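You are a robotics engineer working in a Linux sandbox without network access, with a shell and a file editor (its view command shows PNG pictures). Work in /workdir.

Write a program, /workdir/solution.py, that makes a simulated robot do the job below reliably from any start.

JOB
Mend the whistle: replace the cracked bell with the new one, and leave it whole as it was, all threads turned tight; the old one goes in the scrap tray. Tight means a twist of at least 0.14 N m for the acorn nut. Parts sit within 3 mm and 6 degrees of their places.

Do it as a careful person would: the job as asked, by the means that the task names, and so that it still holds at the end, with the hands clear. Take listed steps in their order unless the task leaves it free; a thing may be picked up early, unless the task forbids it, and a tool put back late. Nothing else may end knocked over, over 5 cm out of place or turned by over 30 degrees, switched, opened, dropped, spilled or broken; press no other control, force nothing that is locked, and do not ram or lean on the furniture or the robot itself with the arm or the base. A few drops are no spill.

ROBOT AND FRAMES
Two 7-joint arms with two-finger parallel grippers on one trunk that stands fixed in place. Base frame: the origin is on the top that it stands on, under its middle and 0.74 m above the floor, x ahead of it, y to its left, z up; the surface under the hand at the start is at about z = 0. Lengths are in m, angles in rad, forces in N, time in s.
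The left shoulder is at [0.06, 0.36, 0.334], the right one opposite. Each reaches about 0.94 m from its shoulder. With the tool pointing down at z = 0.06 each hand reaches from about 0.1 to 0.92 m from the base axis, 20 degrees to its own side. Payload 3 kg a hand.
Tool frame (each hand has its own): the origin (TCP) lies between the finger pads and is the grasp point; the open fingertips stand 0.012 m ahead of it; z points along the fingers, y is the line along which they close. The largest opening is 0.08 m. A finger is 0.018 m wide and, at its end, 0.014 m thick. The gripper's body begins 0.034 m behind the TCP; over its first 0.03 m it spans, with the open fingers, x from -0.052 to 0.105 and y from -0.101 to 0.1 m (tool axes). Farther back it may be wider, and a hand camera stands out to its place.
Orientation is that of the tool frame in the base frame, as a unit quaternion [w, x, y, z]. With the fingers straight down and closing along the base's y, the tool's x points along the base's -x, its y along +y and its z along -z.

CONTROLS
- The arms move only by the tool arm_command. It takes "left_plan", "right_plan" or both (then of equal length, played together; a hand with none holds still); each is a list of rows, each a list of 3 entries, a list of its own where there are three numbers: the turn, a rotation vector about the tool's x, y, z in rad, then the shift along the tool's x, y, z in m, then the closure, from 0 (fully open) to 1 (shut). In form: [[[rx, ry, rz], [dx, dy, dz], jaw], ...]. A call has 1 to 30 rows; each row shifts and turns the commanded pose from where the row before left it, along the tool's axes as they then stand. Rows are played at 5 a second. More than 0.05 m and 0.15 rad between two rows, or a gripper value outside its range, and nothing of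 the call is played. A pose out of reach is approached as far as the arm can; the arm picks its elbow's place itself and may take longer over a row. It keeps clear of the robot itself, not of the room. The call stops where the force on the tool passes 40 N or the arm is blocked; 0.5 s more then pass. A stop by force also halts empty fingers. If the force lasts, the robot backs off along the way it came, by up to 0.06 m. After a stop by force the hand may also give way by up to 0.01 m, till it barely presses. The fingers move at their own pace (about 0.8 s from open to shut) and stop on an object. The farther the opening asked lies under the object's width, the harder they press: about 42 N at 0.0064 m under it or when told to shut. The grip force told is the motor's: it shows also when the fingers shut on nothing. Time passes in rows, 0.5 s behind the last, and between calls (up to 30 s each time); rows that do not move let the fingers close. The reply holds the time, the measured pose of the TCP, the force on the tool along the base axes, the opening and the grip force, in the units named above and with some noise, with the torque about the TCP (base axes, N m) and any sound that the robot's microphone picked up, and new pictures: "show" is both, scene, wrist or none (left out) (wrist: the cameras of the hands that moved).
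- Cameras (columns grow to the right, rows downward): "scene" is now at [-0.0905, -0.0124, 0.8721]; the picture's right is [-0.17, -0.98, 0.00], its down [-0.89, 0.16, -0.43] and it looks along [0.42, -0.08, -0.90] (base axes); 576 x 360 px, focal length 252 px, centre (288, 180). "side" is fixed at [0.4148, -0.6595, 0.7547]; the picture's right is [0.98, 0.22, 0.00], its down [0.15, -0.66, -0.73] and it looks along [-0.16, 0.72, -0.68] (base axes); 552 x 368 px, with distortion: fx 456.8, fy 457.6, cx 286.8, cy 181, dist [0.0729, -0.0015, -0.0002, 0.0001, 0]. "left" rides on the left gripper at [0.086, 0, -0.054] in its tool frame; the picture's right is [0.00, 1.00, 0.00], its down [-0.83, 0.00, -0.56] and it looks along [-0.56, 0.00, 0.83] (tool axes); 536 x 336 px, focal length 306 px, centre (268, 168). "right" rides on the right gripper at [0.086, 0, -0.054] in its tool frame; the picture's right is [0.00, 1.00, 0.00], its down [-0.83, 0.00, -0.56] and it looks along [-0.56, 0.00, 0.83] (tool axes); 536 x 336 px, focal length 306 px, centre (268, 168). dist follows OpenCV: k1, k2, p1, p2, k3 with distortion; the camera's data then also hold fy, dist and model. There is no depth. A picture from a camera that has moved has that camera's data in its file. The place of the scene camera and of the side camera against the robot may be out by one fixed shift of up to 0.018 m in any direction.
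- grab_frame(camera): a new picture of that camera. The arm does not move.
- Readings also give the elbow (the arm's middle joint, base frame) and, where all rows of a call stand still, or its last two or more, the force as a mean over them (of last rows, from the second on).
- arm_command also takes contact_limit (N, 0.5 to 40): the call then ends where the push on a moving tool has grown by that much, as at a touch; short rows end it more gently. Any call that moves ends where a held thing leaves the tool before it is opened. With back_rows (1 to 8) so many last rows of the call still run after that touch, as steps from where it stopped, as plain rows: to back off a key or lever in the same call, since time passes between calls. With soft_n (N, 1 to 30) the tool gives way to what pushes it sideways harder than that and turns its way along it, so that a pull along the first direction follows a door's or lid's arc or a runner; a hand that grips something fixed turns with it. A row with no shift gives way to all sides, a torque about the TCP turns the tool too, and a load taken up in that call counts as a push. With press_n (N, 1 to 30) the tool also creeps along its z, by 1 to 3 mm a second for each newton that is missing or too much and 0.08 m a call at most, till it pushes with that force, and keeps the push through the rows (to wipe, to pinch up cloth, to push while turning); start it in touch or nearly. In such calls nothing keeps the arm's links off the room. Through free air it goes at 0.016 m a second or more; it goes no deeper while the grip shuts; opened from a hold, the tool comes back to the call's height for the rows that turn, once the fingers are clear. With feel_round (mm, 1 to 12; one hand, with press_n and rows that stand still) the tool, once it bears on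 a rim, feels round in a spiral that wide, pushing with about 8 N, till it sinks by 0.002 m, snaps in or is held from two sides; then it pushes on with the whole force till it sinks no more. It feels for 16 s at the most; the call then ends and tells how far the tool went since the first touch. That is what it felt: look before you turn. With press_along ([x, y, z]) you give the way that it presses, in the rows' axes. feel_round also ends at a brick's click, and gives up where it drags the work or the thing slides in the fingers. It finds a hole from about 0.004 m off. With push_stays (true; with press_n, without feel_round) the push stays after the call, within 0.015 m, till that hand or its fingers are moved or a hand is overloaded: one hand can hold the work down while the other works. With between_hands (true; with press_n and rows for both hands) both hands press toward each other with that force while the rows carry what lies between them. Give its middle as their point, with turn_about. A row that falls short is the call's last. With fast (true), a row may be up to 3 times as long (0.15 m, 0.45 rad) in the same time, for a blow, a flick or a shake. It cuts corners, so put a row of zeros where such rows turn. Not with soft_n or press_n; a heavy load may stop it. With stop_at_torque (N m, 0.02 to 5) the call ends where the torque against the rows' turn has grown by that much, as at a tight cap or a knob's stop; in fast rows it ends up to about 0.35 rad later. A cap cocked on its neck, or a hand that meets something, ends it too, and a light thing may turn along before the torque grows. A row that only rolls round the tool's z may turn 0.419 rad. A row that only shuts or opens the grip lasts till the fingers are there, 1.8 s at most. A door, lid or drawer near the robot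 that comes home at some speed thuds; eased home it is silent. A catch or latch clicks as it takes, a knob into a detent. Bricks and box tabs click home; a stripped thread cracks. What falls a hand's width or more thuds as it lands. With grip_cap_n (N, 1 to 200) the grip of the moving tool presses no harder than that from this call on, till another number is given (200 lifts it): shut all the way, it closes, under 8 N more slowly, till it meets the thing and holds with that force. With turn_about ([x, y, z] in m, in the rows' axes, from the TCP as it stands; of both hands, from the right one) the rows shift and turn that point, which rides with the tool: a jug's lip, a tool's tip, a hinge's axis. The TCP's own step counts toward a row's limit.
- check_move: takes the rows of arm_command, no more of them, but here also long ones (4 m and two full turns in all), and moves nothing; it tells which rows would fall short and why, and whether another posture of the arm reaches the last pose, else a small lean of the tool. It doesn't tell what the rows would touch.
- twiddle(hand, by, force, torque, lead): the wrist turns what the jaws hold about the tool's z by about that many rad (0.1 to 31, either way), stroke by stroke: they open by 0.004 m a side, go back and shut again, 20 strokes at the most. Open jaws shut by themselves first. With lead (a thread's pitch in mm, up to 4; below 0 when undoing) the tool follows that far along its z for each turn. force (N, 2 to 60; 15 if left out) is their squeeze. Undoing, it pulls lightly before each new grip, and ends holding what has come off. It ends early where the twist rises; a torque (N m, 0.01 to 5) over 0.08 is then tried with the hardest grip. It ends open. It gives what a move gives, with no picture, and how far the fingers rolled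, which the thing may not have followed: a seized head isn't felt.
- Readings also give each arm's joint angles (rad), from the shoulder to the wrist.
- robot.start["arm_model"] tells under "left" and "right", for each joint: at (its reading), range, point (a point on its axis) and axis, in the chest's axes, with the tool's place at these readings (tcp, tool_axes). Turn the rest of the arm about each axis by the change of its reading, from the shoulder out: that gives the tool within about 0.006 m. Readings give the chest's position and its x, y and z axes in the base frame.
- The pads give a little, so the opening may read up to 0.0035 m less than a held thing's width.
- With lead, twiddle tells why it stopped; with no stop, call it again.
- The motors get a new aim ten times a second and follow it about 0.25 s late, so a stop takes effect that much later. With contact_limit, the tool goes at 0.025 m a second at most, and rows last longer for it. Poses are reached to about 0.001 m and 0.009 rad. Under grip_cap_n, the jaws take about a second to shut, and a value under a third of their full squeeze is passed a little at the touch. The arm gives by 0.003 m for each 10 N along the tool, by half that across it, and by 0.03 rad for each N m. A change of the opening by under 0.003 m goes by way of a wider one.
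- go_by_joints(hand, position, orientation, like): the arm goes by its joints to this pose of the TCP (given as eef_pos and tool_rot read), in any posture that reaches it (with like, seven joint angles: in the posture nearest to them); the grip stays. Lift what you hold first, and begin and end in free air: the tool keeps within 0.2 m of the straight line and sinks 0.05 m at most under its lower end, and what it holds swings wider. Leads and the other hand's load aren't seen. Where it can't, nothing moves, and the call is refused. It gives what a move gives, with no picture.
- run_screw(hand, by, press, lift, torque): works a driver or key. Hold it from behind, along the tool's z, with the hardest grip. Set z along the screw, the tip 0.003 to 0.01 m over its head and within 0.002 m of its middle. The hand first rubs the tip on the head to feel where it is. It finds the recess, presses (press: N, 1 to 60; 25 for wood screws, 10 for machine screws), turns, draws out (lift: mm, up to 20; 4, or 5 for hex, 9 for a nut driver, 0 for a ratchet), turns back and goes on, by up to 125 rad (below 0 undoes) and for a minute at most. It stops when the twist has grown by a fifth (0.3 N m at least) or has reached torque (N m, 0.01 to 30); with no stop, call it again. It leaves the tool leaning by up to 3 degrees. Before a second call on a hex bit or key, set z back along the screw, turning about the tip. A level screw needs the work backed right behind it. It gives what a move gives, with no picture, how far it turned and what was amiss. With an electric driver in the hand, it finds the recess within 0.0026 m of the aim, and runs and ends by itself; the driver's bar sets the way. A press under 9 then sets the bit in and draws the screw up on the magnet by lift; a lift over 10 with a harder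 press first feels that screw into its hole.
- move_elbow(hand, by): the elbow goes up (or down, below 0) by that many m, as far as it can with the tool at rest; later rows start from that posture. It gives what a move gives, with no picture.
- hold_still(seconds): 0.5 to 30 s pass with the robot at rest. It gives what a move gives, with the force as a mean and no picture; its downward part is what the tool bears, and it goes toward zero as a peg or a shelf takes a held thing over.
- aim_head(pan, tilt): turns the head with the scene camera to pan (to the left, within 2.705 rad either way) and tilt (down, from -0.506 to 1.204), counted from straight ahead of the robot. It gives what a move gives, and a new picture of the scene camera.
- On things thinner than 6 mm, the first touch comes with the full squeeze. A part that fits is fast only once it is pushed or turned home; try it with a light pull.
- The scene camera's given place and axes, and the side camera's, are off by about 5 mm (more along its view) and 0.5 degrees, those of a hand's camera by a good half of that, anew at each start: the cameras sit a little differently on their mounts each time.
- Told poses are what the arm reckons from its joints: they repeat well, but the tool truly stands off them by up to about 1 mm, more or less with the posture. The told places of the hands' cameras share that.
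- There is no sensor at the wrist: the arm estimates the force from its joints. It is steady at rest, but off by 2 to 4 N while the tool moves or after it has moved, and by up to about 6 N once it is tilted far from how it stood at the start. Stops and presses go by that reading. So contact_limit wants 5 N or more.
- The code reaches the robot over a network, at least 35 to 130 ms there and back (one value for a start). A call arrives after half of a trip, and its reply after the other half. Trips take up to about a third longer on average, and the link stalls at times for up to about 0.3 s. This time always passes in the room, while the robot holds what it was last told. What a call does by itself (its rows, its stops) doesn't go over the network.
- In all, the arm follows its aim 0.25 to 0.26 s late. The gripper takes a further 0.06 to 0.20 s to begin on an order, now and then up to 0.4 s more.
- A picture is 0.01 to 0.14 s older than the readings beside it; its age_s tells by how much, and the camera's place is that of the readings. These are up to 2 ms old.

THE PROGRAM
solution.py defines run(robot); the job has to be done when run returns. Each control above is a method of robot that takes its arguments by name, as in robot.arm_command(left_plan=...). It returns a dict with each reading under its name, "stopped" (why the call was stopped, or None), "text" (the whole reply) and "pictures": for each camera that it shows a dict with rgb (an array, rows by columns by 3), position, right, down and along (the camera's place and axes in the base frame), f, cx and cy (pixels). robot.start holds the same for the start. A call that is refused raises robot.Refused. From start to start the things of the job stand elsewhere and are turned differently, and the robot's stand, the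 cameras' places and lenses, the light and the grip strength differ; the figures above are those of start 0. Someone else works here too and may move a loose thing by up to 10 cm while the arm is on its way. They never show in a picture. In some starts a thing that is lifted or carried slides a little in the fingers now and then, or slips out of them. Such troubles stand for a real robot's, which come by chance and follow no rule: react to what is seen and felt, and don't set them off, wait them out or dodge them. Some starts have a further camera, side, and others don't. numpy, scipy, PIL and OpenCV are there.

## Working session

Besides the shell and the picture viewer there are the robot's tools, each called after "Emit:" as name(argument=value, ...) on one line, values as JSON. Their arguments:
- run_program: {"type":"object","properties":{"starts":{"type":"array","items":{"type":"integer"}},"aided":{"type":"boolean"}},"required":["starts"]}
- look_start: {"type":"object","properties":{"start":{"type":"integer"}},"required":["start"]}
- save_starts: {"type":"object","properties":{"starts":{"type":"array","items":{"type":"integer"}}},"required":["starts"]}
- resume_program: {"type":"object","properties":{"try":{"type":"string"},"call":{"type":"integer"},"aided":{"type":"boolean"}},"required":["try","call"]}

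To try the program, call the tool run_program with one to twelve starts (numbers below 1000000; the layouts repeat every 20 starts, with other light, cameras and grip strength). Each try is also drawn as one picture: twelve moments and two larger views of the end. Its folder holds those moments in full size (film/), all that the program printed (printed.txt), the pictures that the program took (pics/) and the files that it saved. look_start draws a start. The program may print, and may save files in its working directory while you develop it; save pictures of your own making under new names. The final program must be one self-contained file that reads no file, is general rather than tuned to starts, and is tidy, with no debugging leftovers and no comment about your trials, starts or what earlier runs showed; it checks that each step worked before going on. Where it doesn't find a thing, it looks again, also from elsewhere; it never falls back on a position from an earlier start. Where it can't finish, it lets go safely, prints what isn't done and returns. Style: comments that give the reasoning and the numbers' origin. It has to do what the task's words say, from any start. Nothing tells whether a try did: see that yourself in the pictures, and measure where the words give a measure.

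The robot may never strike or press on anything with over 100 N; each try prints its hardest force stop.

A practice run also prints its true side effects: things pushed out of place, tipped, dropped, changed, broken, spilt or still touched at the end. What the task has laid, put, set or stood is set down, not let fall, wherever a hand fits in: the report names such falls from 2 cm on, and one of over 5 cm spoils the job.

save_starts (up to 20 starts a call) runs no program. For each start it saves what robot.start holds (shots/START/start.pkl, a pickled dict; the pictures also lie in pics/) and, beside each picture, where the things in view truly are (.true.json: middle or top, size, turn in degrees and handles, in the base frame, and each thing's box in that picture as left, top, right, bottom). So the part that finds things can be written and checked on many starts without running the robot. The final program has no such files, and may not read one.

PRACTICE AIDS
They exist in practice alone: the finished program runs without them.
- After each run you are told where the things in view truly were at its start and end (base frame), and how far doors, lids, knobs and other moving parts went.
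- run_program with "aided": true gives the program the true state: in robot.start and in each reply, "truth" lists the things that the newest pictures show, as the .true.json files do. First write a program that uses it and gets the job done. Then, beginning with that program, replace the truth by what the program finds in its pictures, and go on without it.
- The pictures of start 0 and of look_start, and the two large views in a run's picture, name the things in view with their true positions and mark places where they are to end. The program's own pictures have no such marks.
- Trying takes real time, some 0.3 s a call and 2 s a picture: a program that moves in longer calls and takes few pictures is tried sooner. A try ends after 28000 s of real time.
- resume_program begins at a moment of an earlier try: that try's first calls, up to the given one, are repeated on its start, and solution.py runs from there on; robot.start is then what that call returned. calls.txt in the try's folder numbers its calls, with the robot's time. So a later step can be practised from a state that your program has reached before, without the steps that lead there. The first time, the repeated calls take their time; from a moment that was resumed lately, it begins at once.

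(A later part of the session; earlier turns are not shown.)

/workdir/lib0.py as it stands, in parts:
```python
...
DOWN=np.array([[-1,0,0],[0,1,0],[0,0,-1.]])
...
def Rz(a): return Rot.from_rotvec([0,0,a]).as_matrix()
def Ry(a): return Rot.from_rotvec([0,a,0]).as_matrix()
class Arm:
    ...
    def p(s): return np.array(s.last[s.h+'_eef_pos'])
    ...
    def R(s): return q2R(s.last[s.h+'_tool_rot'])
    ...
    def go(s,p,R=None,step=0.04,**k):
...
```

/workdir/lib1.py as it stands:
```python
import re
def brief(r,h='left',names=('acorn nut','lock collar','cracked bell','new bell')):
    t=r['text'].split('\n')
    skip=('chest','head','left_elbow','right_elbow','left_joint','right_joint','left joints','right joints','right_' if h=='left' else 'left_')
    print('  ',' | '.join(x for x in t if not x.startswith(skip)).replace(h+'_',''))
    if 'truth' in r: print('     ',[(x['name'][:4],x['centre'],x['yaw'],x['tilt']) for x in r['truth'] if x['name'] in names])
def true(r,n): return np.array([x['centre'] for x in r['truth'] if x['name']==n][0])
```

Emit:
run_program(starts=[0])

```text
start 0: the program ran to its end; ended at 35 s after 136 calls; force stops 0; side effects: none; picture: runs/007_start0/film.png
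truly, at the start (base frame, m): new bell middle [0.321, 0.167, 0.036], turned 61.0 degrees; lock collar middle [0.36, 0.02, 0.147], turned -90.0 degrees; acorn nut middle [0.36, 0.02, 0.167], turned -90.0 degrees; cracked bell middle [0.36, 0.02, 0.116], turned -90.0 degrees; scrap tray top [0.35, -0.13, 0.013], turned 90.0 degrees; leaflet middle [0.584, -0.082, 0.133], turned -88.0 degrees; whistle body middle [0.36, 0.019, 0.085], turned -90.0 degrees; whistle board middle [0.35, 0.02, 0.005], turned -90.0 degrees
truly, at the end (base frame, m): new bell middle [0.321, 0.167, 0.036], turned 61.0 degrees; lock collar middle [0.36, 0.02, 0.147], turned -90.0 degrees; acorn nut middle [0.36, 0.02, 0.167], turned -90.0 degrees; cracked bell middle [0.36, 0.02, 0.116], turned -90.0 degrees; scrap tray top [0.35, -0.13, 0.013], turned 90.0 degrees; whistle body middle [0.36, 0.019, 0.085], turned -90.0 degrees; whistle board middle [0.35, 0.02, 0.005], turned -90.0 degrees; leaflet middle [0.584, -0.082, 0.133], turned -88.0 degrees; scrap tray middle [0.35, -0.13, 0.023], turned -90.0 degrees
-0.   0.6] [ 0.11  0.   -0.  ] [-0.1, 0.4, 0.9] 5.2
[0. 0. 0.] err [-0.7  0.1  0.6] [ 0.11  0.   -0.  ] [0.1, -0.2, 0.5] 6.0
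[0. 0. 0.] err [-0.7  0.1  0.6] [ 0.11  0.   -0.  ] [0.4, -0.3, 0.6] 6.8
[0.4 0.  0. ] err [ 0.  -0.2  0.4] [ 0.11  0.   -0.  ] [-0.6, 0.4, 0.4] 7.7
[0.4 0.  0. ] err [-0.4 -0.2  0.5] [ 0.11  0.   -0.  ] [-0.5, 0.2, 0.1] 8.7
[0.4 0.  0. ] err [ 0.1 -0.5  0.4] [ 0.11  0.   -0.  ] [0.0, 0.5, -0.5] 9.7
[0.4 0.  0. ] err [-0.3 -0.5  0.5] [ 0.11  0.   -0.  ] [-0.4, 0.6, -0.5] 10.7
[-0.4  0.   0. ] err [ 0.1 -0.5  0.4] [ 0.11  0.   -0.  ] [-0.4, 0.7, -0.4] 11.7
[-0.4  0.   0. ] err [ 0.5 -0.5  0.4] [ 0.11  0.   -0.  ] [-0.4, 0.9, -0.3] 12.7
[-0.4  0.   0. ] err [ 0.  -0.1  0.5] [ 0.11  0.   -0.  ] [-0.4, 0.5, 0.0] 13.7
[-0.4  0.   0. ] err [ 0.4 -0.1  0.5] [ 0.11  0.   -0.  ] [-0.2, 0.6, 0.0] 14.7
[0.  0.4 0. ] err [ 0.4 -0.5  0.5] [ 0.11  0.   -0.  ] [-0.1, 0.5, 0.0] 15.7
[0.  0.4 0. ] err [-0.1 -0.1  0.3] [ 0.11  0.   -0.  ] [0.0, -0.3, -0.3] 16.7
[0.  0.4 0. ] err [-0.1 -0.5  0.2] [ 0.11  0.   -0.  ] [0.1, -0.4, -0.1] 17.7
[0.  0.4 0. ] err [ 0.  -0.   0.2] [0.11 0.   0.11] [-0.5, -0.7, -0.5] 18.7
[  0.   0. -10.] err [0.1 0.1 0.2] [0.11 0.   0.11] [-1.0, 0.4, 0.0] 19.9
[  0.   0. -10.] err [ 0.1 -0.  -0.2] [0.11 0.   0.11] [-1.0, 0.4, -1.1] 21.0
[  0.   0. -10.] err [ 0.2  0.1 -0.2] [0.11 0.   0.11] [-1.3, -1.2, -0.6] 22.2
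[  0.   0. 100.] err [ 1.  -0.2 -0.2] [-0.    0.11 -0.  ] [-0.8, -1.3, -1.8] 24.2
left
0.1 --  --  ok  --  ok  --  --  --  --  --  -- 
0.15 --  --  ok  ok  ok  --  --  --  --  --  -- 
0.2 --  ok  ok  ok  ok  --  --  --  --  --  -- 
0.3 ok  ok  ok  ok  ok  ok  ok  ok  --  --  -- 
0.45 --  --  ok  ok  ok  ok  ok  ok  ok  ok  ok 
right
0.1 --  --  ok  --  --  --  --  --  --  --  -- 
0.15 --  --  ok  --  --  --  --  --  --  --  -- 
0.2 --  --  ok  --  --  --  --  --  --  --  -- 
0.3 --  ok  ok  --  --  --  --  --  --  --  -- 
0.45 ok  ok  ok  --  --  --  --  --  --  --  -- 
left hand would fall short: row 1, 2 (row 1: the arm would meet the robot's body; short by 0.04 m and 0.0 rad; no clear posture reaches the last pose from here)
left hand would fall short: row 2 (row 2: the arm would meet the robot's body; short by 0.14 m and 0.0 rad; no clear posture reaches the last pose from here; it does with the tool turned by [-0.367, 0.367, 0.0] rad about the base axes)
right hand would fall short: row 1, 2 (row 1: the arm would meet the other arm; short by 0.404 m and 0.0 rad; no clear posture reaches the last pose from here)
```

```bash
cd /workdir; D=$(ls -d runs/* | tail -1); echo $D; cat $D/printed.txt | cut -c1-400
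```

```text
runs/007_start0
[-140. -200.    0.] err [-0.1 -0.   0.2] [ 0.23 -0.11  0.11] [0.0, 1.0, -0.1] 1.8
[0. 0. 0.] err [-0.2 -0.   0.1] [0. 0. 0.] [0.0, 0.9, -0.2] 2.6
[0. 0. 0.] err [-0.1 -0.   0.1] [0. 0. 0.] [0.0, 0.9, -0.3] 3.4
[0. 0. 0.] err [-0.1 -0.   0.1] [0. 0. 0.] [0.0, 0.8, 0.0] 4.2
[  0.   0. -80.] err [-0.7 -0.   0.6] [ 0.11  0.   -0.  ] [-0.1, 0.4, 0.9] 5.2
[0. 0. 0.] err [-0.7  0.1  0.6] [ 0.11  0.   -0.  ] [0.1, -0.2, 0.5] 6.0
[0. 0. 0.] err [-0.7  0.1  0.6] [ 0.11  0.   -0.  ] [0.4, -0.3, 0.6] 6.8
[0.4 0.  0. ] err [ 0.  -0.2  0.4] [ 0.11  0.   -0.  ] [-0.6, 0.4, 0.4] 7.7
[0.4 0.  0. ] err [-0.4 -0.2  0.5] [ 0.11  0.   -0.  ] [-0.5, 0.2, 0.1] 8.7
[0.4 0.  0. ] err [ 0.1 -0.5  0.4] [ 0.11  0.   -0.  ] [0.0, 0.5, -0.5] 9.7
[0.4 0.  0. ] err [-0.3 -0.5  0.5] [ 0.11  0.   -0.  ] [-0.4, 0.6, -0.5] 10.7
[-0.4  0.   0. ] err [ 0.1 -0.5  0.4] [ 0.11  0.   -0.  ] [-0.4, 0.7, -0.4] 11.7
[-0.4  0.   0. ] err [ 0.5 -0.5  0.4] [ 0.11  0.   -0.  ] [-0.4, 0.9, -0.3] 12.7
[-0.4  0.   0. ] err [ 0.  -0.1  0.5] [ 0.11  0.   -0.  ] [-0.4, 0.5, 0.0] 13.7
[-0.4  0.   0. ] err [ 0.4 -0.1  0.5] [ 0.11  0.   -0.  ] [-0.2, 0.6, 0.0] 14.7
[0.  0.4 0. ] err [ 0.4 -0.5  0.5] [ 0.11  0.   -0.  ] [-0.1, 0.5, 0.0] 15.7
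[0.  0.4 0. ] err [-0.1 -0.1  0.3] [ 0.11  0.   -0.  ] [0.0, -0.3, -0.3] 16.7
[0.  0.4 0. ] err [-0.1 -0.5  0.2] [ 0.11  0.   -0.  ] [0.1, -0.4, -0.1] 17.7
[0.  0.4 0. ] err [ 0.  -0.   0.2] [0.11 0.   0.11] [-0.5, -0.7, -0.5] 18.7
[  0.   0. -10.] err [0.1 0.1 0.2] [0.11 0.   0.11] [-1.0, 0.4, 0.0] 19.9
[  0.   0. -10.] err [ 0.1 -0.  -0.2] [0.11 0.   0.11] [-1.0, 0.4, -1.1] 21.0
[  0.   0. -10.] err [ 0.2  0.1 -0.2] [0.11 0.   0.11] [-1.3, -1.2, -0.6] 22.2
[  0.   0. 100.] err [ 1.  -0.2 -0.2] [-0.    0.11 -0.  ] [-0.8, -1.3, -1.8] 24.2
left
0.1 --  --  ok  --  ok  --  --  --  --  --  -- 
0.15 --  --  ok  ok  ok  --  --  --  --  --  -- 
0.2 --  ok  ok  ok  ok  --  --  --  --  --  -- 
0.3 ok  ok  ok  ok  ok  ok  ok  ok  --  --  -- 
0.45 --  --  ok  ok  ok  ok  ok  ok  ok  ok  ok 
right
0.1 --  --  ok  --  --  --  --  --  --  --  -- 
0.15 --  --  ok  --  --  --  --  --  --  --  -- 
0.2 --  --  ok  --  --  --  --  --  --  --  -- 
0.3 --  ok  ok  --  --  --  --  --  --  --  -- 
0.45 ok  ok  ok  --  --  --  --  --  --  --  -- 
left hand would fall short: row 1, 2 (row 1: the arm would meet the robot's body; short by 0.04 m and 0.0 rad; no clear posture reaches the last pose from here)
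left hand would fall short: row 2 (row 2: the arm would meet the robot's body; short by 0.14 m and 0.0 rad; no clear posture reaches the last pose from here; it does with the tool turned by [-0.367, 0.367, 0.0] rad about the base axes)
right hand would fall short: row 1, 2 (row 1: the arm would meet the other arm; short by 0.404 m and 0.0 rad; no clear posture reaches the last pose from here)
```

```bash
cd /workdir; cat lib0.py lib1.py > solution.py; cat >> solution.py <<'E'
def run(robot):
    A={h:Arm(robot,h) for h in('left','right')}
    def chk(h,p,yaw):
        a=A[h];p0=a.p;R0=a.R;R=Rz(yaw)@DOWN
        hi=np.array([p[0],p[1],0.25])
        rows=[[Rot.from_matrix(R0.T@R).as_rotvec().tolist(),(R0.T@(hi-p0)).tolist(),0],[[0,0,0],(R.T@(np.array(p)-hi)).tolist(),0]]
        return robot.check_move(**{h+'_plan':rows})['text']
    for h,o,s in(('left','right',1),('right','left',-1)):
        A[o].go([0.40,-s*0.55,0.40],DOWN)
        A[h].go([0.36,s*0.1,0.35],DOWN)
        print(h, 'yaws -90 -45 0 45 90 (mirrored for right)')
        Y=(-0.35,-0.3,-0.2,-0.1,0,0.1,0.15,0.2,0.25,0.3,0.35)
        print('     ',' '.join('%5.2f'%(s*y) for y in Y))
        for x in (0.12,0.16,0.2,0.25,0.3,0.45):
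            print('%5.2f'%x,' '.join(''.join(('o' if chk(h,[x,s*y,0.02],s*w).startswith('every') else '-') for w in (-1.57,-.785,0,.785,1.57)) for y in Y))
        robot.grab_frame(camera='scene');robot.grab_frame(camera='side')
E
```

```text
(no output)
```

Emit:
run_program(starts=[0], aided=true)

```text
start 0: the program ran to its end; ended at 71 s after 668 calls; force stops 0; side effects: none; picture: runs/008_start0/film.png
truly, at the start (base frame, m): new bell middle [0.321, 0.167, 0.036], turned 61.0 degrees; lock collar middle [0.36, 0.02, 0.147], turned -90.0 degrees; acorn nut middle [0.36, 0.02, 0.167], turned -90.0 degrees; cracked bell middle [0.36, 0.02, 0.116], turned -90.0 degrees; scrap tray top [0.35, -0.13, 0.013], turned 90.0 degrees; leaflet middle [0.584, -0.082, 0.133], turned -88.0 degrees; whistle body middle [0.36, 0.019, 0.085], turned -90.0 degrees; whistle board middle [0.35, 0.02, 0.005], turned -90.0 degrees
truly, at the end (base frame, m): new bell middle [0.321, 0.167, 0.036], turned 61.0 degrees; lock collar middle [0.36, 0.02, 0.147], turned -90.0 degrees; acorn nut middle [0.36, 0.02, 0.167], turned -90.0 degrees; cracked bell middle [0.36, 0.02, 0.116], turned -90.0 degrees; scrap tray top [0.35, -0.13, 0.013], turned 90.0 degrees; scrap tray middle [0.35, -0.13, 0.023], turned -90.0 degrees; whistle body middle [0.36, 0.019, 0.085], turned -90.0 degrees; leaflet middle [0.584, -0.082, 0.133], turned -88.0 degrees; whistle board middle [0.35, 0.02, 0.005], turned -90.0 degrees
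go [ 0.4  -0.55  0.4 ] -> [ 0.3995 -0.5498  0.3994] None
go [0.36 0.1  0.35] -> [0.3596 0.1001 0.3502] None
left yaws -90 -45 0 45 90 (mirrored for right)
      -0.35 -0.30 -0.20 -0.10  0.00  0.10  0.15  0.20  0.25  0.30  0.35
 0.12 ----- ----- ----- ooo-- -o--- ooooo ----- ----- ----- ----- -----
 0.16 ----- ----- ----- oooo- oooo- ooooo ----- ----- ----- ----- -----
 0.20 ----- ----- o-o-- oooo- oooo- ooooo ----- ----- ----- ----- -----
 0.25 ----- -o--- oooo- ooooo ooooo ooooo ooooo ----- ----- ----- -----
 0.30 oooo- oooo- oooo- ooooo ooooo ooooo ooooo ooooo --o-o ----- -----
 0.45 ----- oooo- ooooo ooooo ooooo ooooo ooooo ooooo ooooo ooooo ooooo
go [0.4  0.55 0.4 ] -> [0.4024 0.5502 0.3991] None
go [ 0.36 -0.1   0.35] -> [ 0.36   -0.1003  0.3478] None
right yaws -90 -45 0 45 90 (mirrored for right)
       0.35  0.30  0.20  0.10  0.00 -0.10 -0.15 -0.20 -0.25 -0.30 -0.35
 0.12 ----- ----- ----- ooo-- -o--- -oooo ----- ----- ----- ----- -----
 0.16 ----- ----- ----- oooo- oooo- ooooo ----- ----- ----- ----- -----
 0.20 ----- ----- ooo-- oooo- oooo- ooooo ----- ----- ----- ----- -----
 0.25 -o--- -o--- oooo- ooooo ooooo ooooo ooooo ----- ----- ----- -----
 0.30 oooo- oooo- oooo- ooooo ooooo ooooo ooooo ooooo o-ooo ----- -----
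 0.45 ----- oooo- ooooo ooooo ooooo ooooo ooooo ooooo ooooo ooooo ooooo
```

```bash
cd /workdir; cat lib0.py lib1.py > solution.py; cat >> solution.py <<'E'
def run(robot):
    A={h:Arm(robot,h) for h in('left','right')}
    def chk(h,p,yaw,tilt=0):
        a=A[h];p0=a.p;R0=a.R;R=Rz(yaw)@Ry(tilt)@DOWN
        hi=np.array([p[0],p[1],0.22])
        rows=[[Rot.from_matrix(R0.T@R).as_rotvec().tolist(),(R0.T@(hi-p0)).tolist(),0],[[0,0,0],(R.T@(np.array(p)-hi)).tolist(),0]]
        t=robot.check_move(**{h+'_plan':rows})['text']
        if t.startswith('every'): return 'o'
        c='b' if "robot's body" in t else 'a' if 'other arm' in t else 'j' if 'joint' in t else '?'
        if c=='?': print(t)
        return c.upper() if 'row 1' in t else c
    h='right'
    A[h].go([0.36,-0.1,0.35],DOWN)
    for park in([0.40,0.55,0.40],[0.25,0.80,0.40]):
        A['left'].go(park,DOWN)
        Y=(0.15,0.18,0.21,0.24,0.27,0.30)
        print('     ',' '.join('%7.2f'%(y) for y in Y))
        for x in (0.15,0.18,0.21,0.24,0.27):
            print('%5.2f'%x,' '.join(''.join(chk(h,[x,y,0.045],np.radians(w)) for w in (-45,-20,0,20,45,70,90)) for y in Y))
        robot.grab_frame(camera='scene');robot.grab_frame(camera='side')
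E
```

```text
(no output)
```

Emit:
run_program(starts=[0], aided=true)

```text
start 0: the program ran to its end; ended at 46 s after 427 calls; force stops 0; side effects: none; picture: runs/009_start0/film.png
truly, at the start (base frame, m): new bell middle [0.321, 0.167, 0.036], turned 61.0 degrees; lock collar middle [0.36, 0.02, 0.147], turned -90.0 degrees; acorn nut middle [0.36, 0.02, 0.167], turned -90.0 degrees; cracked bell middle [0.36, 0.02, 0.116], turned -90.0 degrees; scrap tray top [0.35, -0.13, 0.013], turned 90.0 degrees; leaflet middle [0.584, -0.082, 0.133], turned -88.0 degrees; whistle body middle [0.36, 0.019, 0.085], turned -90.0 degrees; whistle board middle [0.35, 0.02, 0.005], turned -90.0 degrees
truly, at the end (base frame, m): new bell middle [0.321, 0.167, 0.036], turned 61.0 degrees; lock collar middle [0.36, 0.02, 0.147], turned -90.0 degrees; acorn nut middle [0.36, 0.02, 0.167], turned -90.0 degrees; cracked bell middle [0.36, 0.02, 0.116], turned -90.0 degrees; scrap tray top [0.35, -0.13, 0.013], turned 90.0 degrees; scrap tray middle [0.35, -0.13, 0.023], turned -90.0 degrees; whistle body middle [0.36, 0.019, 0.085], turned -90.0 degrees; leaflet middle [0.584, -0.082, 0.133], turned -88.0 degrees; whistle board middle [0.35, 0.02, 0.005], turned -90.0 degrees
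go [ 0.36 -0.1   0.35] -> [ 0.3596 -0.1004  0.35  ] None
go [0.4  0.55 0.4 ] -> [0.3991 0.5502 0.4004] None
         0.15    0.18    0.21    0.24    0.27    0.30
 0.15 oooAAoo JooAAAo AAAAAAA AAAAAAA AAAAAAA AAAAAAA
 0.18 ooooooo ooooAAo AAobAAA AAAbAAA AAAAAAA AAAAAAA
 0.21 ooooooo ooooooo booooAo aboobAA AAAbbAA AAAAaAA
 0.24 ooooooo ooooooo ooooooo ooooooo abbobbo Abbobbb
 0.27 ooooooo ooooooo ooooooo ooooooo ooooooo aoooooo
go [0.25 0.8  0.4 ] -> [0.2514 0.7995 0.4019] None
         0.15    0.18    0.21    0.24    0.27    0.30
 0.15 oooAAoo JoAAAAo AAAAAAA AAAAAAA AAAAAAA AAAAAAA
 0.18 ooooAoo AooAAAo AAoAAAA AAAAAAA AAAAAAA AAAAAAA
 0.21 ooooooo ooooAoo boooAAo aAAoAAA AAAbAAA AAAAAAA
 0.24 ooooooo ooooooo ooooooo aooooAo abbobAA AabobbA
 0.27 ooooooo ooooooo ooooooo ooooooo aoooooo aoooooo
```

```bash
mkdir -p /workdir/dev; cd /workdir/dev; cat > aided.py <<'E'
import pickle
import numpy as np
from scipy.spatial.transform import Rotation
np.set_printoptions(precision=4,suppress=True,linewidth=200)
UP=np.array([0,0,1.]);DOWN=np.diag([-1.,1.,-1.])
def turn(v): return Rotation.from_rotvec(v).as_matrix()
def rotvec(R): return Rotation.from_matrix(R).as_rotvec()
def facing(yaw,lean=0.): return turn([0,0,yaw])@turn([0,lean,0])@DOWN
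class Slipped(Exception): pass
LOG=[]
class Hand:
    def __init__(s,robot,name):
        s.robot,s.name=robot,name;s.reply=robot.start;s.jaw=0.;s.rebase();s.holds=None
    @property
    def pos(s): return np.array(s.reply[s.name+'_eef_pos'])
    @property
    def rot(s): return Rotation.from_quat(np.roll(s.reply[s.name+'_tool_rot'],-1)).as_matrix()
    @property
    def width(s): return s.reply[s.name+'_grip_width']
    def rebase(s): s.aim,s.aim_rot=s.pos,s.rot
    def rows(s,p,R,step):
        d=p-s.aim;rv=rotvec(s.aim_rot.T@R)
        n=int(max(1,np.ceil(np.linalg.norm(d)/step),np.ceil(np.linalg.norm(rv)/0.14)))
        return [[(rv/n).tolist(),((s.aim_rot@turn(rv*i/n)).T@d/n).tolist(),s.jaw] for i in range(n)]
    def play(s,rows,**k):
        for i in range(0,len(rows),30):
            s.reply=s.robot.arm_command(**{s.name+'_plan':rows[i:i+30]},**k)
            if s.reply['stopped']: break
        st=s.reply['stopped']
        if st: s.rebase();print('   stop',s.reply['t'],s.pos,st[:70],[l for l in s.reply['text'].split('\n') if 'sound' in l or 'hear' in l or 'thud' in l])
        if s.holds and (s.width<0.015 or 'left the tool' in (st or '')):
            s.holds=None;raise Slipped
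        return st
    def go(s,p,R=None,step=0.04,**k):
        p=np.array(p,float);R=s.aim_rot if R is None else R
        rows=s.rows(p,R,step);s.aim,s.aim_rot=p,R
        return s.play(rows,**k)
    def settle(s,p,R=None):
        R=s.aim_rot if R is None else R
        s.go(p,R)
        for _ in range(2):
            if np.linalg.norm(s.pos-p)<0.0005 and np.linalg.norm(rotvec(s.rot.T@R))<0.006: break
            s.rebase();s.go(p,R)
    def grip(s,w):
        s.jaw=float(np.clip(1-w/0.08,0,1));s.play([[[0,0,0],[0,0,0],s.jaw]])
    def reaches(s,poses):
        p0,R0=s.aim,s.aim_rot;rows=[]
        for p,R in poses:
            rows.append([rotvec(R0.T@R).tolist(),(R0.T@(p-p0)).tolist(),s.jaw]);p0,R0=p,R
        return s.robot.check_move(**{s.name+'_plan':rows})['text'].startswith('every')
    def look(s,tag):
        s.play([[[0,0,0],[0,0,0],s.jaw]],show='wrist')
        LOG.append(dict(tag=tag,hand=s.name,pic=s.reply['pictures'][s.name],truth=s.reply['truth'],pos=s.pos,rot=s.rot,width=s.width))
        T.update({t['name']:t for t in s.reply['truth'] if 'centre' in t})
    def twiddle(s,**k):
        j=s.reply[s.name+'_joint angles'][6];R=s.aim_rot
        s.reply=s.robot.twiddle(hand=s.name,**k);s.rebase()
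        r=s.reply
        print('   tw',r['t'],s.pos,s.width,r[s.name+'_finger_force'],r['stopped'],r['text'].split('head pan')[-1].split('chest axes')[-1].split('\n')[1:],[(t['centre'],t['yaw'],t['tilt']) for t in r['truth'] if t['name'] in('acorn nut','whistle body') ])
        s.jaw=1. if r[s.name+'_finger_force']>5 else 1-s.width/0.08
        return (r[s.name+'_joint angles'][6]-j)*(1 if s.name=='right' else -1)
    def roll(s,a):
        n=int(abs(a)/0.35)+1;s.aim_rot=s.aim_rot@turn([0,0,a])
        s.play([[[0,0,a/n],[0,0,0],s.jaw]]*n)
T={}
H={'acorn nut':0.030,'lock collar':0.009,'new bell':0.054,'cracked bell':0.054}
RAD={'acorn nut':0.011,'lock collar':0.012,'new bell':0.021,'cracked bell':0.021}
GRIP={'acorn nut':0.0132,'lock collar':0.0128,'new bell':0.043,'cracked bell':0.043}
def foot(n): return np.array(T[n]['centre'])-UP*H[n]/2
def obstacles(skip):
    W=np.array(T['whistle body']['centre'])*[1,1,0]+[0,0.001,0]
    S=[[*(W+UP*z),0.022] for z in np.arange(0.03,0.17,0.015)]
    S+=[[*(W+[0.036*np.cos(a),0.036*np.sin(a),0.009]),0.013] for a in np.arange(0,6.28,0.3)]
    S+=[[W[0]+0.10+0.73*z,W[1]+y,z,0] for z in np.arange(0,0.27,0.015) for y in np.arange(-0.35,0.35,0.015)]
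    for n in H:
        if n!=skip: S+=[[*(foot(n)+UP*z),RAD[n]*1.15] for z in np.linspace(0,max(H[n]-RAD[n]*.5,0),4)]
    return np.array(S)
def clearance(p,R,w,S):
    q=(S[:,:3]-p)@R;m=1
    for lo,hi in(([-.011,-w/2-.022,-.034],[.011,w/2+.022,.012]),([-.052,-.101,-.11],[.052,.101,-.034]),([0,-.025,-.09],[.105,.025,-.034])):
        m=min(m,(np.linalg.norm(np.maximum(np.maximum(lo-q,q-hi),0),axis=1)-S[:,3]).min())
    return m
def run(robot):
    try: job(robot)
    except Slipped:
        r=robot.hold_still(seconds=3);r=robot.grab_frame(camera='scene')
        print('SLIPPED',[(t['name'],t['centre'],t['tilt']) for t in r['truth'] if t['name'] in H])
        h=ACT[0];h.grip(0.08);h.go([h.pos[0],h.pos[1],0.3]);h.go([0.33,0.05,0.42],facing(0,0.45));h.look('lost')
    finally: pickle.dump(LOG,open('log.pkl','wb'))
ACT=[None]
def job(robot):
    T.update({t['name']:t for t in robot.start['truth'] if 'centre' in t})
    L,Rr=Hand(robot,'left'),Hand(robot,'right')
    def park(h):
        h.go([*h.aim[:2],0.40]);h.go([0.40,0.55 if h is L else -0.55,0.40],DOWN)
    park(L);h=ACT[0]=Rr
    h.go([*h.aim[:2],0.42]);h.go([0.33,0.03,0.42],facing(0,0.45));h.look('survey')
    W=np.array(T['cracked bell']['centre'])*[1,1,0]
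    def calib(h):
        h.go(W+UP*0.30,DOWN);h.look('cal')
        for y in(-1.2,1.2,0): h.go(W+UP*0.205,facing(y));h.look('cal')
    calib(h)
    def plan(h,spots,n,w):
        S=obstacles(n);C=[]
        for k,(p,c0) in enumerate(spots):
            for y in np.radians(np.arange(-90,91,15)):
                c=min(clearance(p+UP*dz,facing(y),w,S) for dz in(0,0.03,0.06))
                if c>0.004: C.append((c0+abs(y)*0.2+max(0,0.025-c)*60,k,y))
        for _,k,y in sorted(C)[:60]:
            p=spots[k][0]
            if h.reaches([(np.array([*p[:2],0.235]),facing(y)),(p,facing(y))]): return p,facing(y)
        return None,None
    def inhand(h,n,tag):
        h.look(tag+' '+n);o=foot(n)-h.pos;print('   inhand',tag,n,h.reply['t'],(h.rot.T@o*1e3).round(1),T[n]['tilt'],h.width);return o
    def putdown(h,n,spots):
        p,R=plan(h,spots,n,2*RAD[n]+0.016);print('put',n,p,R is not None and rotvec(R@DOWN.T)[2])
        h.go([*p[:2],h.aim[2]],R,step=0.03);h.go(p+UP*0.02,step=0.03);inhand(h,n,'put')
        h.go(p+UP*0.008);h.go(p-UP*0.006,step=0.002,contact_limit=7)
        h.holds=None;h.grip(2*RAD[n]+0.016);h.go(h.aim+UP*0.07);h.look('placed '+n);h.go([*h.aim[:2],0.235])
    def parkspots(n):
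        out=[]
        for dx in np.arange(-0.08,0.061,0.02):
            for dy in np.arange(0.08,0.21,0.02):
                p=W+[dx,dy,0.009+GRIP[n]]
                d=min(np.linalg.norm((foot(m)-p)[:2])-RAD[m] for m in H if m!=n)
                if d>0.04: out.append((p,max(0,0.07-d)*20+dy+np.hypot(dx+0.01,dy-0.12)*2))
        return out
    def pick(h,n):
        for k in range(4):
            f=foot(n);w=min(0.08,2*RAD[n]+0.03)
            p,R=plan(h,[(f+UP*GRIP[n],0)],n,w);print('pick',n,p,R is not None and rotvec(R@DOWN.T)[2])
            h.go([*h.aim[:2],0.235]);h.grip(0.08);h.go([*p[:2],0.235],R);h.look('above '+n)
            if np.linalg.norm(foot(n)-f)>0.004: print('MOVED high',n,f,foot(n));continue
            h.go(f+UP*(H[n]+0.04));h.look('hover '+n)
            if np.linalg.norm(foot(n)-f)>0.004: print('MOVED hover',n,f,foot(n));continue
            h.grip(w);h.go(p,step=0.01,contact_limit=8);h.settle(p);h.look('around '+n)
            if np.linalg.norm(foot(n)-f)>0.004: print('MOVED low',n,f,foot(n));continue
            break
        h.grip(0);h.holds=n;h.go(p+UP*0.02);inhand(h,n,'lifted');h.go([*p[:2],0.17+GRIP[n]+0.01],step=0.03)
    def fit(h,n,seat):
        h.go(W+UP*h.aim[2],DOWN,step=0.03);o=inhand(h,n,'over')
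        h.settle(W+UP*0.164-o,DOWN);o=inhand(h,n,'near')
        h.settle(W+UP*0.164-o,DOWN)
        h.go(W+UP*(seat-0.003)-o,step=0.004,contact_limit=7);inhand(h,n,'seated')
    # nut off
    n='acorn nut';h.grip(0.036);h.go(W+UP*0.17,step=0.01);h.settle(W+UP*0.1652);h.look('around '+n)
    tot=0
    for k in range(5):
        a=h.twiddle(by=-31,force=30,torque=0.6,lead=-1.25);tot+=h.reply['fingers rolled']
        if h.jaw==1: h.holds=n;break
        h.roll(-a);h.settle(W+UP*(0.1652-tot/6.283*0.00125),DOWN);h.look('undone')
    h.go(W+UP*0.19,step=0.005,contact_limit=10);h.roll(-a);h.go(W+UP*0.195,DOWN);inhand(h,n,'lifted')
    putdown(h,n,parkspots(n))
    for n in('lock collar','cracked bell'):
        if n=='cracked bell':
            tr=np.array(T['scrap tray']['centre'])*[1,1,0]
            spots=[(tr+[dx,dy,0.013+GRIP[n]],abs(dx)*10+abs(dy)*10) for dx in(-0.015,0,0.015) for dy in(-0.015,0,0.015)]
            if plan(h,spots,n,0.06)[0] is None:
                park(h);h=ACT[0]=L;h.go(W+UP*0.4);calib(h)
        h.grip(0.08);h.go(W+UP*0.235,DOWN);h.go(W+UP*0.19);h.look('hover '+n)
        W=np.array(T['cracked bell']['centre'])*[1,1,0]
        h.grip(2*RAD[n]+0.02);p=W+UP*((0.143 if n=='lock collar' else 0.089)+GRIP[n]);h.go(p+UP*0.003,step=0.02);h.settle(p);h.grip(0);h.holds=n
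        h.go(W+UP*(0.17+GRIP[n]),step=0.005,contact_limit=10);inhand(h,n,'lifted')
        putdown(h,n,parkspots(n) if n=='lock collar' else spots)
    if h is L: park(h);h=ACT[0]=Rr;h.go(W+UP*0.4)
    for n,seat in(('new bell',0.089),('lock collar',0.143),('acorn nut',0.157)):
        h.grip(0.08);h.go(W+UP*0.235,DOWN);h.go(W+UP*0.19);h.look('stem');h.go(W+UP*0.235)
        pick(h,n);fit(h,n,seat);h.holds=None
        if n!='acorn nut': h.grip(2*RAD[n]+0.016);h.go(W+UP*0.19);h.look('fitted '+n);print(n,T[n])
    tot=0
    for k in range(5):
        a=h.twiddle(by=31,force=20,torque=0.25,lead=1.25);tot+=h.reply['fingers rolled']
        txt=h.reply['text']
        h.roll(-a);h.settle(W+UP*max(0.1652,0.173-tot/6.283*0.00125),DOWN);h.look('doneup')
        if abs(h.reply['t'])and('twist' in txt or 'tight' in txt): break
    h.go(W+UP*0.205);h.look('end');h.go(W+UP*0.3)
    print('END',[(t,T[t]['centre'],T[t]['tilt']) for t in H])
E
cp aided.py ../solution.py
```

```text
(no output)
```

Emit:
run_program(starts=[0,1], aided=true)

```text
start 0: the program crashed; ended at 274 s after 55 calls; force stops 0; side effects: wh collar is still touched; picture: runs/010_start0/film.png
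truly, at the start (base frame, m): new bell middle [0.321, 0.167, 0.036], turned 61.0 degrees; lock collar middle [0.36, 0.02, 0.147], turned -90.0 degrees; acorn nut middle [0.36, 0.02, 0.167], turned -90.0 degrees; cracked bell middle [0.36, 0.02, 0.116], turned -90.0 degrees; scrap tray top [0.35, -0.13, 0.013], turned 90.0 degrees; leaflet middle [0.584, -0.082, 0.133], turned -88.0 degrees; whistle body middle [0.36, 0.019, 0.085], turned -90.0 degrees; whistle board middle [0.35, 0.02, 0.005], turned -90.0 degrees
truly, at the end (base frame, m): new bell middle [0.321, 0.167, 0.036], turned 61.0 degrees; lock collar middle [0.353, 0.028, 0.174], turned 30.0 degrees; acorn nut middle [0.432, 0.221, 0.024], turned -113.0 degrees; cracked bell middle [0.354, 0.028, 0.116], turned 29.0 degrees; scrap tray top [0.35, -0.13, 0.013], turned 90.0 degrees; whistle body middle [0.354, 0.028, 0.085], turned 30.0 degrees; whistle board middle [0.35, 0.02, 0.005], turned -90.0 degrees; scrap tray middle [0.35, -0.13, 0.023], turned -90.0 degrees; leaflet middle [0.584, -0.082, 0.133], turned -88.0 degrees
   tw 94.5 [0.3605 0.0198 0.1676] 0.034 0.1 None ['fingers rolled: -16.581', 'strokes: 6'] [([0.36, 0.02, 0.17], 127.0, 0), ([0.36, 0.019, 0.085], -90.0, 0)]
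   tw 166.8 [0.3599 0.0199 0.1721] 0.034 0.1 None ['fingers rolled: -16.581', 'strokes: 6'] [([0.36, 0.02, 0.173], -7.0, 0), ([0.36, 0.019, 0.085], -90.0, 0)]
   tw 244.4 [0.3615 0.022  0.1826] 0.0201 42.1 it has come off its thread and is still held ['fingers rolled: -15.813', 'strokes: 7', 'stopped: it has come off its thread and is still held'] [([0.353, 0.027, 0.182], 38.0, 1), ([0.354, 0.028, 0.085], 30.0, 0)]
   inhand lifted acorn nut 249.6 [-11.7   0.6  16.6] 0 0.0194
put acorn nut [0.42   0.22   0.0222] 0.0
   inhand put acorn nut 254.4 [-12.5   0.8  16.7] 0 0.0194
   stop 256.6 [0.4201 0.2206 0.0252] stopped in row 4 (right hand): the force on the tool changed by as muc []
   inhand lifted lock collar 273.7 [ 0.3 -0.2 12.9] 0 0.0228
put lock collar None False
Traceback (most recent call last):
  File "solution.py", line 84, in run
    try: job(robot)
         ~~~^^^^^^^
  File "solution.py", line 164, in job
    putdown(h,n,parkspots(n) if n=='lock collar' else spots)
    ~~~~~~~^^^^^^^^^^^^^^^^^^^^^^^^^^^^^^^^^^^^^^^^^^^^^^^^^
  File "solution.py", line 117, in putdown
    h.go([*p[:2],h.aim[2]],R,step=0.03);h.go(p+UP*0.02,step=0.03);inhand(h,n,'put')
           ~^^^^
TypeError: 'NoneType' object is not subscriptable

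start 1: the program ran to its end; ended at 652 s after 224 calls; force stops 0; side effects: none; picture: runs/010_start1/film.png
truly, at the start (base frame, m): new bell middle [0.323, 0.314, 0.036], turned 28.0 degrees; lock collar middle [0.36, 0.12, 0.147], turned -90.0 degrees; acorn nut middle [0.36, 0.12, 0.167], turned -90.0 degrees; cracked bell middle [0.36, 0.12, 0.116], turned -90.0 degrees; scrap tray top [0.35, -0.03, 0.013], turned 90.0 degrees; leaflet middle [0.587, 0.097, 0.133], turned -94.0 degrees; scrap tray middle [0.35, -0.03, 0.023], turned -90.0 degrees; whistle body middle [0.36, 0.119, 0.085], turned -90.0 degrees; whistle board middle [0.35, 0.12, 0.005], turned -90.0 degrees
truly, at the end (base frame, m): new bell middle [0.36, 0.12, 0.116], turned 16.0 degrees; lock collar middle [0.36, 0.12, 0.147], turned -89.0 degrees; acorn nut middle [0.359, 0.12, 0.167], turned 58.0 degrees; cracked bell middle [0.351, -0.03, 0.04], turned -90.0 degrees; scrap tray top [0.35, -0.03, 0.013], turned 90.0 degrees; whistle body middle [0.359, 0.119, 0.085], turned -100.0 degrees; whistle board middle [0.35, 0.12, 0.005], turned -90.0 degrees; leaflet middle [0.587, 0.097, 0.133], turned -94.0 degrees; scrap tray middle [0.35, -0.03, 0.023], turned -90.0 degrees
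fted new bell 266.6 [-0.  -0.1 43.2] 0 0.0418
   inhand over new bell 271.2 [-0.5 -0.4 43.7] 0 0.0418
   inhand near new bell 274.2 [-0.5 -0.6 43.2] 0 0.0418
   stop 281.2 [0.3589 0.1204 0.1324] stopped in row 20 (right hand): the force on the tool changed by as mu []
   inhand seated new bell 282.0 [ 0.2 -0.4 43.4] 0 0.0418
new bell {'name': 'new bell', 'centre': [0.359, 0.12, 0.116], 'size': [0.042, 0.042, 0.054], 'yaw': 28.0, 'tilt': 0, 'foot_top_z': [0.089, 0.143]}
pick lock collar [0.419  0.28   0.0223] 0.0
   inhand lifted lock collar 303.6 [-0.1  0.1 13.4] 0 0.0229
   inhand over lock collar 308.0 [-0.3  0.3 13.2] 0 0.0229
   inhand near lock collar 311.0 [-0.2 -0.3 13.4] 0 0.0229
   stop 315.3 [0.3592 0.1204 0.1562] stopped in row 7 (right hand): the force on the tool changed by as muc []
   inhand seated lock collar 316.1 [-0.8 -0.5 12.7] 0 0.0229
lock collar {'name': 'lock collar', 'centre': [0.36, 0.12, 0.148], 'size': [0.024, 0.024, 0.009], 'yaw': -75.0, 'tilt': 0, 'foot_top_z': [0.143, 0.152]}
pick acorn nut [0.28   0.2    0.0222] -0.5235987755982987
   inhand lifted acorn nut 339.0 [ 0.6  0.2 12.6] 0 0.0211
   inhand over acorn nut 342.8 [ 1.2 -0.5 13.1] 0 0.0211
   inhand near acorn nut 345.8 [ 0.2 -0.2 13. ] 0 0.0211
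   stop 349.4 [0.3599 0.1202 0.1722] stopped in row 3 (right hand): the force on the tool changed by as muc []
   inhand seated acorn nut 350.1 [-0.1 -0.2 13.2] 0 0.0211
   tw 409.6 [0.3597 0.1199 0.1677] 0.0342 0.1 None ['fingers rolled: 16.93', 'strokes: 6'] [([0.36, 0.12, 0.171], 154.0, 0), ([0.36, 0.119, 0.085], -90.0, 0)]
   tw 473.9 [0.3603 0.1196 0.1648] 0.034 0.0 None ['fingers rolled: 16.406', 'strokes: 6'] [([0.36, 0.12, 0.168], -68.0, 0), ([0.36, 0.119, 0.085], -90.0, 0)]
   tw 541.6 [0.3598 0.1193 0.1641] 0.034 0.1 None ['fingers rolled: 16.406', 'strokes: 6'] [([0.36, 0.119, 0.167], 69.0, 0), ([0.36, 0.119, 0.085], -92.0, 0)]
   tw 612.3 [0.3595 0.12   0.1644] 0.0333 0.1 None ['fingers rolled: 16.406', 'strokes: 6'] [([0.359, 0.12, 0.167], 59.0, 0), ([0.359, 0.119, 0.085], -100.0, 0)]
   tw 645.0 [0.359  0.1201 0.1641] 0.034 0.1 the twist at the wrist rose to the torque asked for ['fingers rolled: 2.793', 'strokes: 3', 'stopped: the twist at the wrist rose to the torque asked for'] [([0.359, 0.12, 0.167], 58.0, 0), ([0.359, 0.119, 0.085], -100.0, 0)]
END [('acorn nut', [0.359, 0.12, 0.167], 0), ('lock collar', [0.36, 0.12, 0.147], 0), ('new bell', [0.36, 0.12, 0.116], 0), ('cracked bell', [0.351, -0.03, 0.04], 0)]
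```

```bash
cd /workdir; ls runs/010_start0/film; cat runs/010_start0/calls.txt | sed -n 14,34p | tr '\n' ';'; head -12 runs/010_start1/printed.txt | cut -c1-250
```

```text
00_0s.png
01_7s.png
02_13s.png
03_19s.png
04_25s.png
05_95s.png
06_100s.png
07_167s.png
08_244s.png
09_258s.png
10_273s.png
11_274s.png
14 23.6 s arm_command;15 25.0 s arm_command;16 25.8 s arm_command;17 26.6 s arm_command;18 27.4 s arm_command;19 28.2 s arm_command;20 94.5 s twiddle;21 97.3 s arm_command;22 98.3 s arm_command;23 99.1 s arm_command;24 99.9 s arm_command;25 100.7 s arm_command;26 166.8 s twiddle;27 169.4 s arm_command;28 170.8 s arm_command;29 171.6 s arm_command;30 244.4 s twiddle;31 245.4 s arm_command;32 247.4 s arm_command;33 248.8 s arm_command;34 249.6 s arm_command;   tw 89.5 [0.3597 0.1198 0.1688] 0.0342 0.0 None ['fingers rolled: -16.93', 'strokes: 6'] [([0.36, 0.12, 0.17], 160.0, 0), ([0.36, 0.119, 0.085], -90.0, 0)]
   tw 159.9 [0.3596 0.1198 0.1732] 0.0328 0.1 None ['fingers rolled: -17.453', 'strokes: 6'] [([0.36, 0.12, 0.174], 82.0, 0), ([0.36, 0.119, 0.085], -90.0, 0)]
   tw 176.0 [0.3599 0.1197 0.1775] 0.0211 32.5 it has come off its thread and is still held ['fingers rolled: -4.887', 'strokes: 2', 'stopped: it has come off its thread and is still held'] [([0.36, 0.12, 0.179], 1.0, 0), ([0.36, 0.119, 0.085], -90.0
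   inhand lifted acorn nut 182.4 [ 0.3 -0.2 12.7] 0 0.0211
put acorn nut [0.28   0.2    0.0222] -1.3089969389957474
   inhand put acorn nut 188.1 [ 0.1 -0.1 13.1] 0 0.0211
   stop 190.7 [0.2794 0.1997 0.0224] stopped in row 7 (right hand): the force on the tool changed by as muc []
   inhand lifted lock collar 207.9 [-1.2  0.2 12.4] 0 0.023
put lock collar [0.419  0.28   0.0218] 0.2617993877991494
   inhand put lock collar 212.2 [-0.7 -0.  13. ] 0 0.023
   stop 215.0 [0.4187 0.28   0.0218] stopped in row 7 (right hand): the force on the tool changed by as muc []
   inhand lifted cracked bell 233.6 [-0.7  0.3 42.5] 0 0.0418
```

View /workdir/runs/010_start0/film.png

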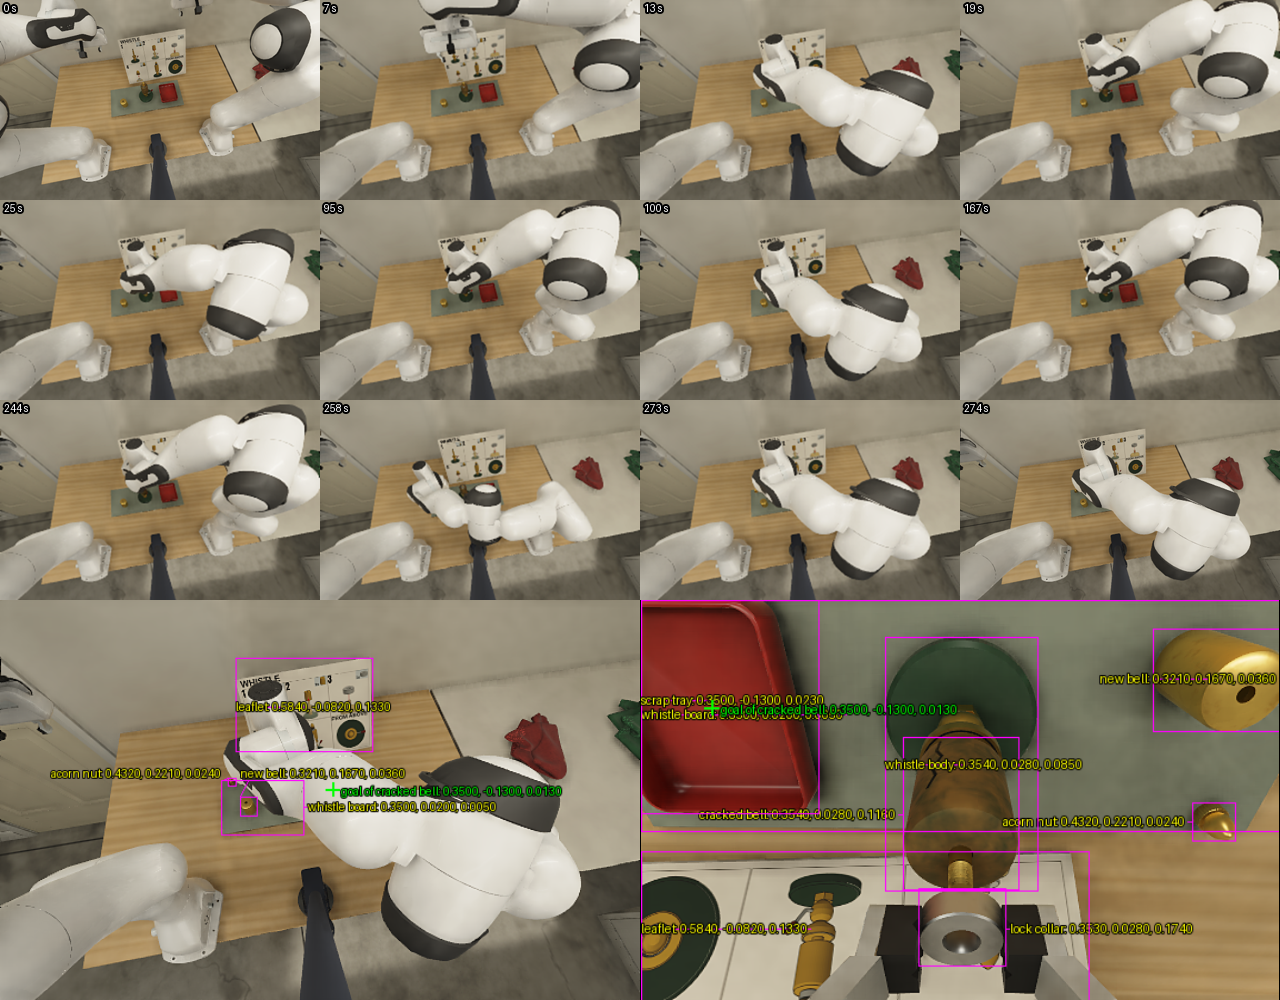

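```bash
cd /workdir/dev; sed -n '1,/^T={}/p' aided.py > base.py; cat base.py > ../solution.py; cat >> ../solution.py <<'E'
def run(robot):
    L,h=Hand(robot,'left'),Hand(robot,'right')
    L.go([0.40,0.55,0.40],DOWN)
    W=np.array([0.36,0.02,0]);h.go(W+UP*0.33);h.look('a');h.grip(0.036);h.go(W+UP*0.17);h.settle(W+UP*0.1652);h.grip(0)
    Z=[[0,0,0],[0,0,0],1]
    def st(tag):
        r=h.reply;t={x['name']:x for x in r['truth']}
        print(tag,h.pos,'yaw %.1f'%np.degrees(rotvec(h.rot@DOWN.T)[2]),r.get('right_mean force',r['right_force']),r['right_moment'][2],'nut',t['acorn nut']['yaw'],t['acorn nut']['centre'][2],'body',t['whistle body']['yaw'],t['whistle body']['centre'],h.width)
    def step(a,dz=0,**k):
        h.aim=h.aim+UP*dz;h.aim_rot=h.aim_rot@turn([0,0,a]);h.play([[[0,0,a],[0,0,-dz],h.jaw]]+[[[0,0,0],[0,0,0],h.jaw]]*2,**k)
    st('grip')
    for i in range(8): step(-0.015);st('undo')
    for i in range(3): step(-0.1);st('undo+')
    for i in range(3): step(0.1);st('do+')
    for i in range(14): step(0.015);st('do')
    h.grip(0.036);h.settle(W+UP*0.1652,DOWN);h.grip(0);st('regrip')
    for i in range(5): step(0,-0.001);st('press')
    for i in range(10): step(0.015);st('do')
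    h.grip(0.036);h.settle(W+UP*0.1652,DOWN);h.grip(0);st('regrip')
    for i in range(7): step(0,0.001);st('lift')
    for i in range(7): step(0,-0.001)
    h.grip(0.036)
E
```

```text
(no output)
```

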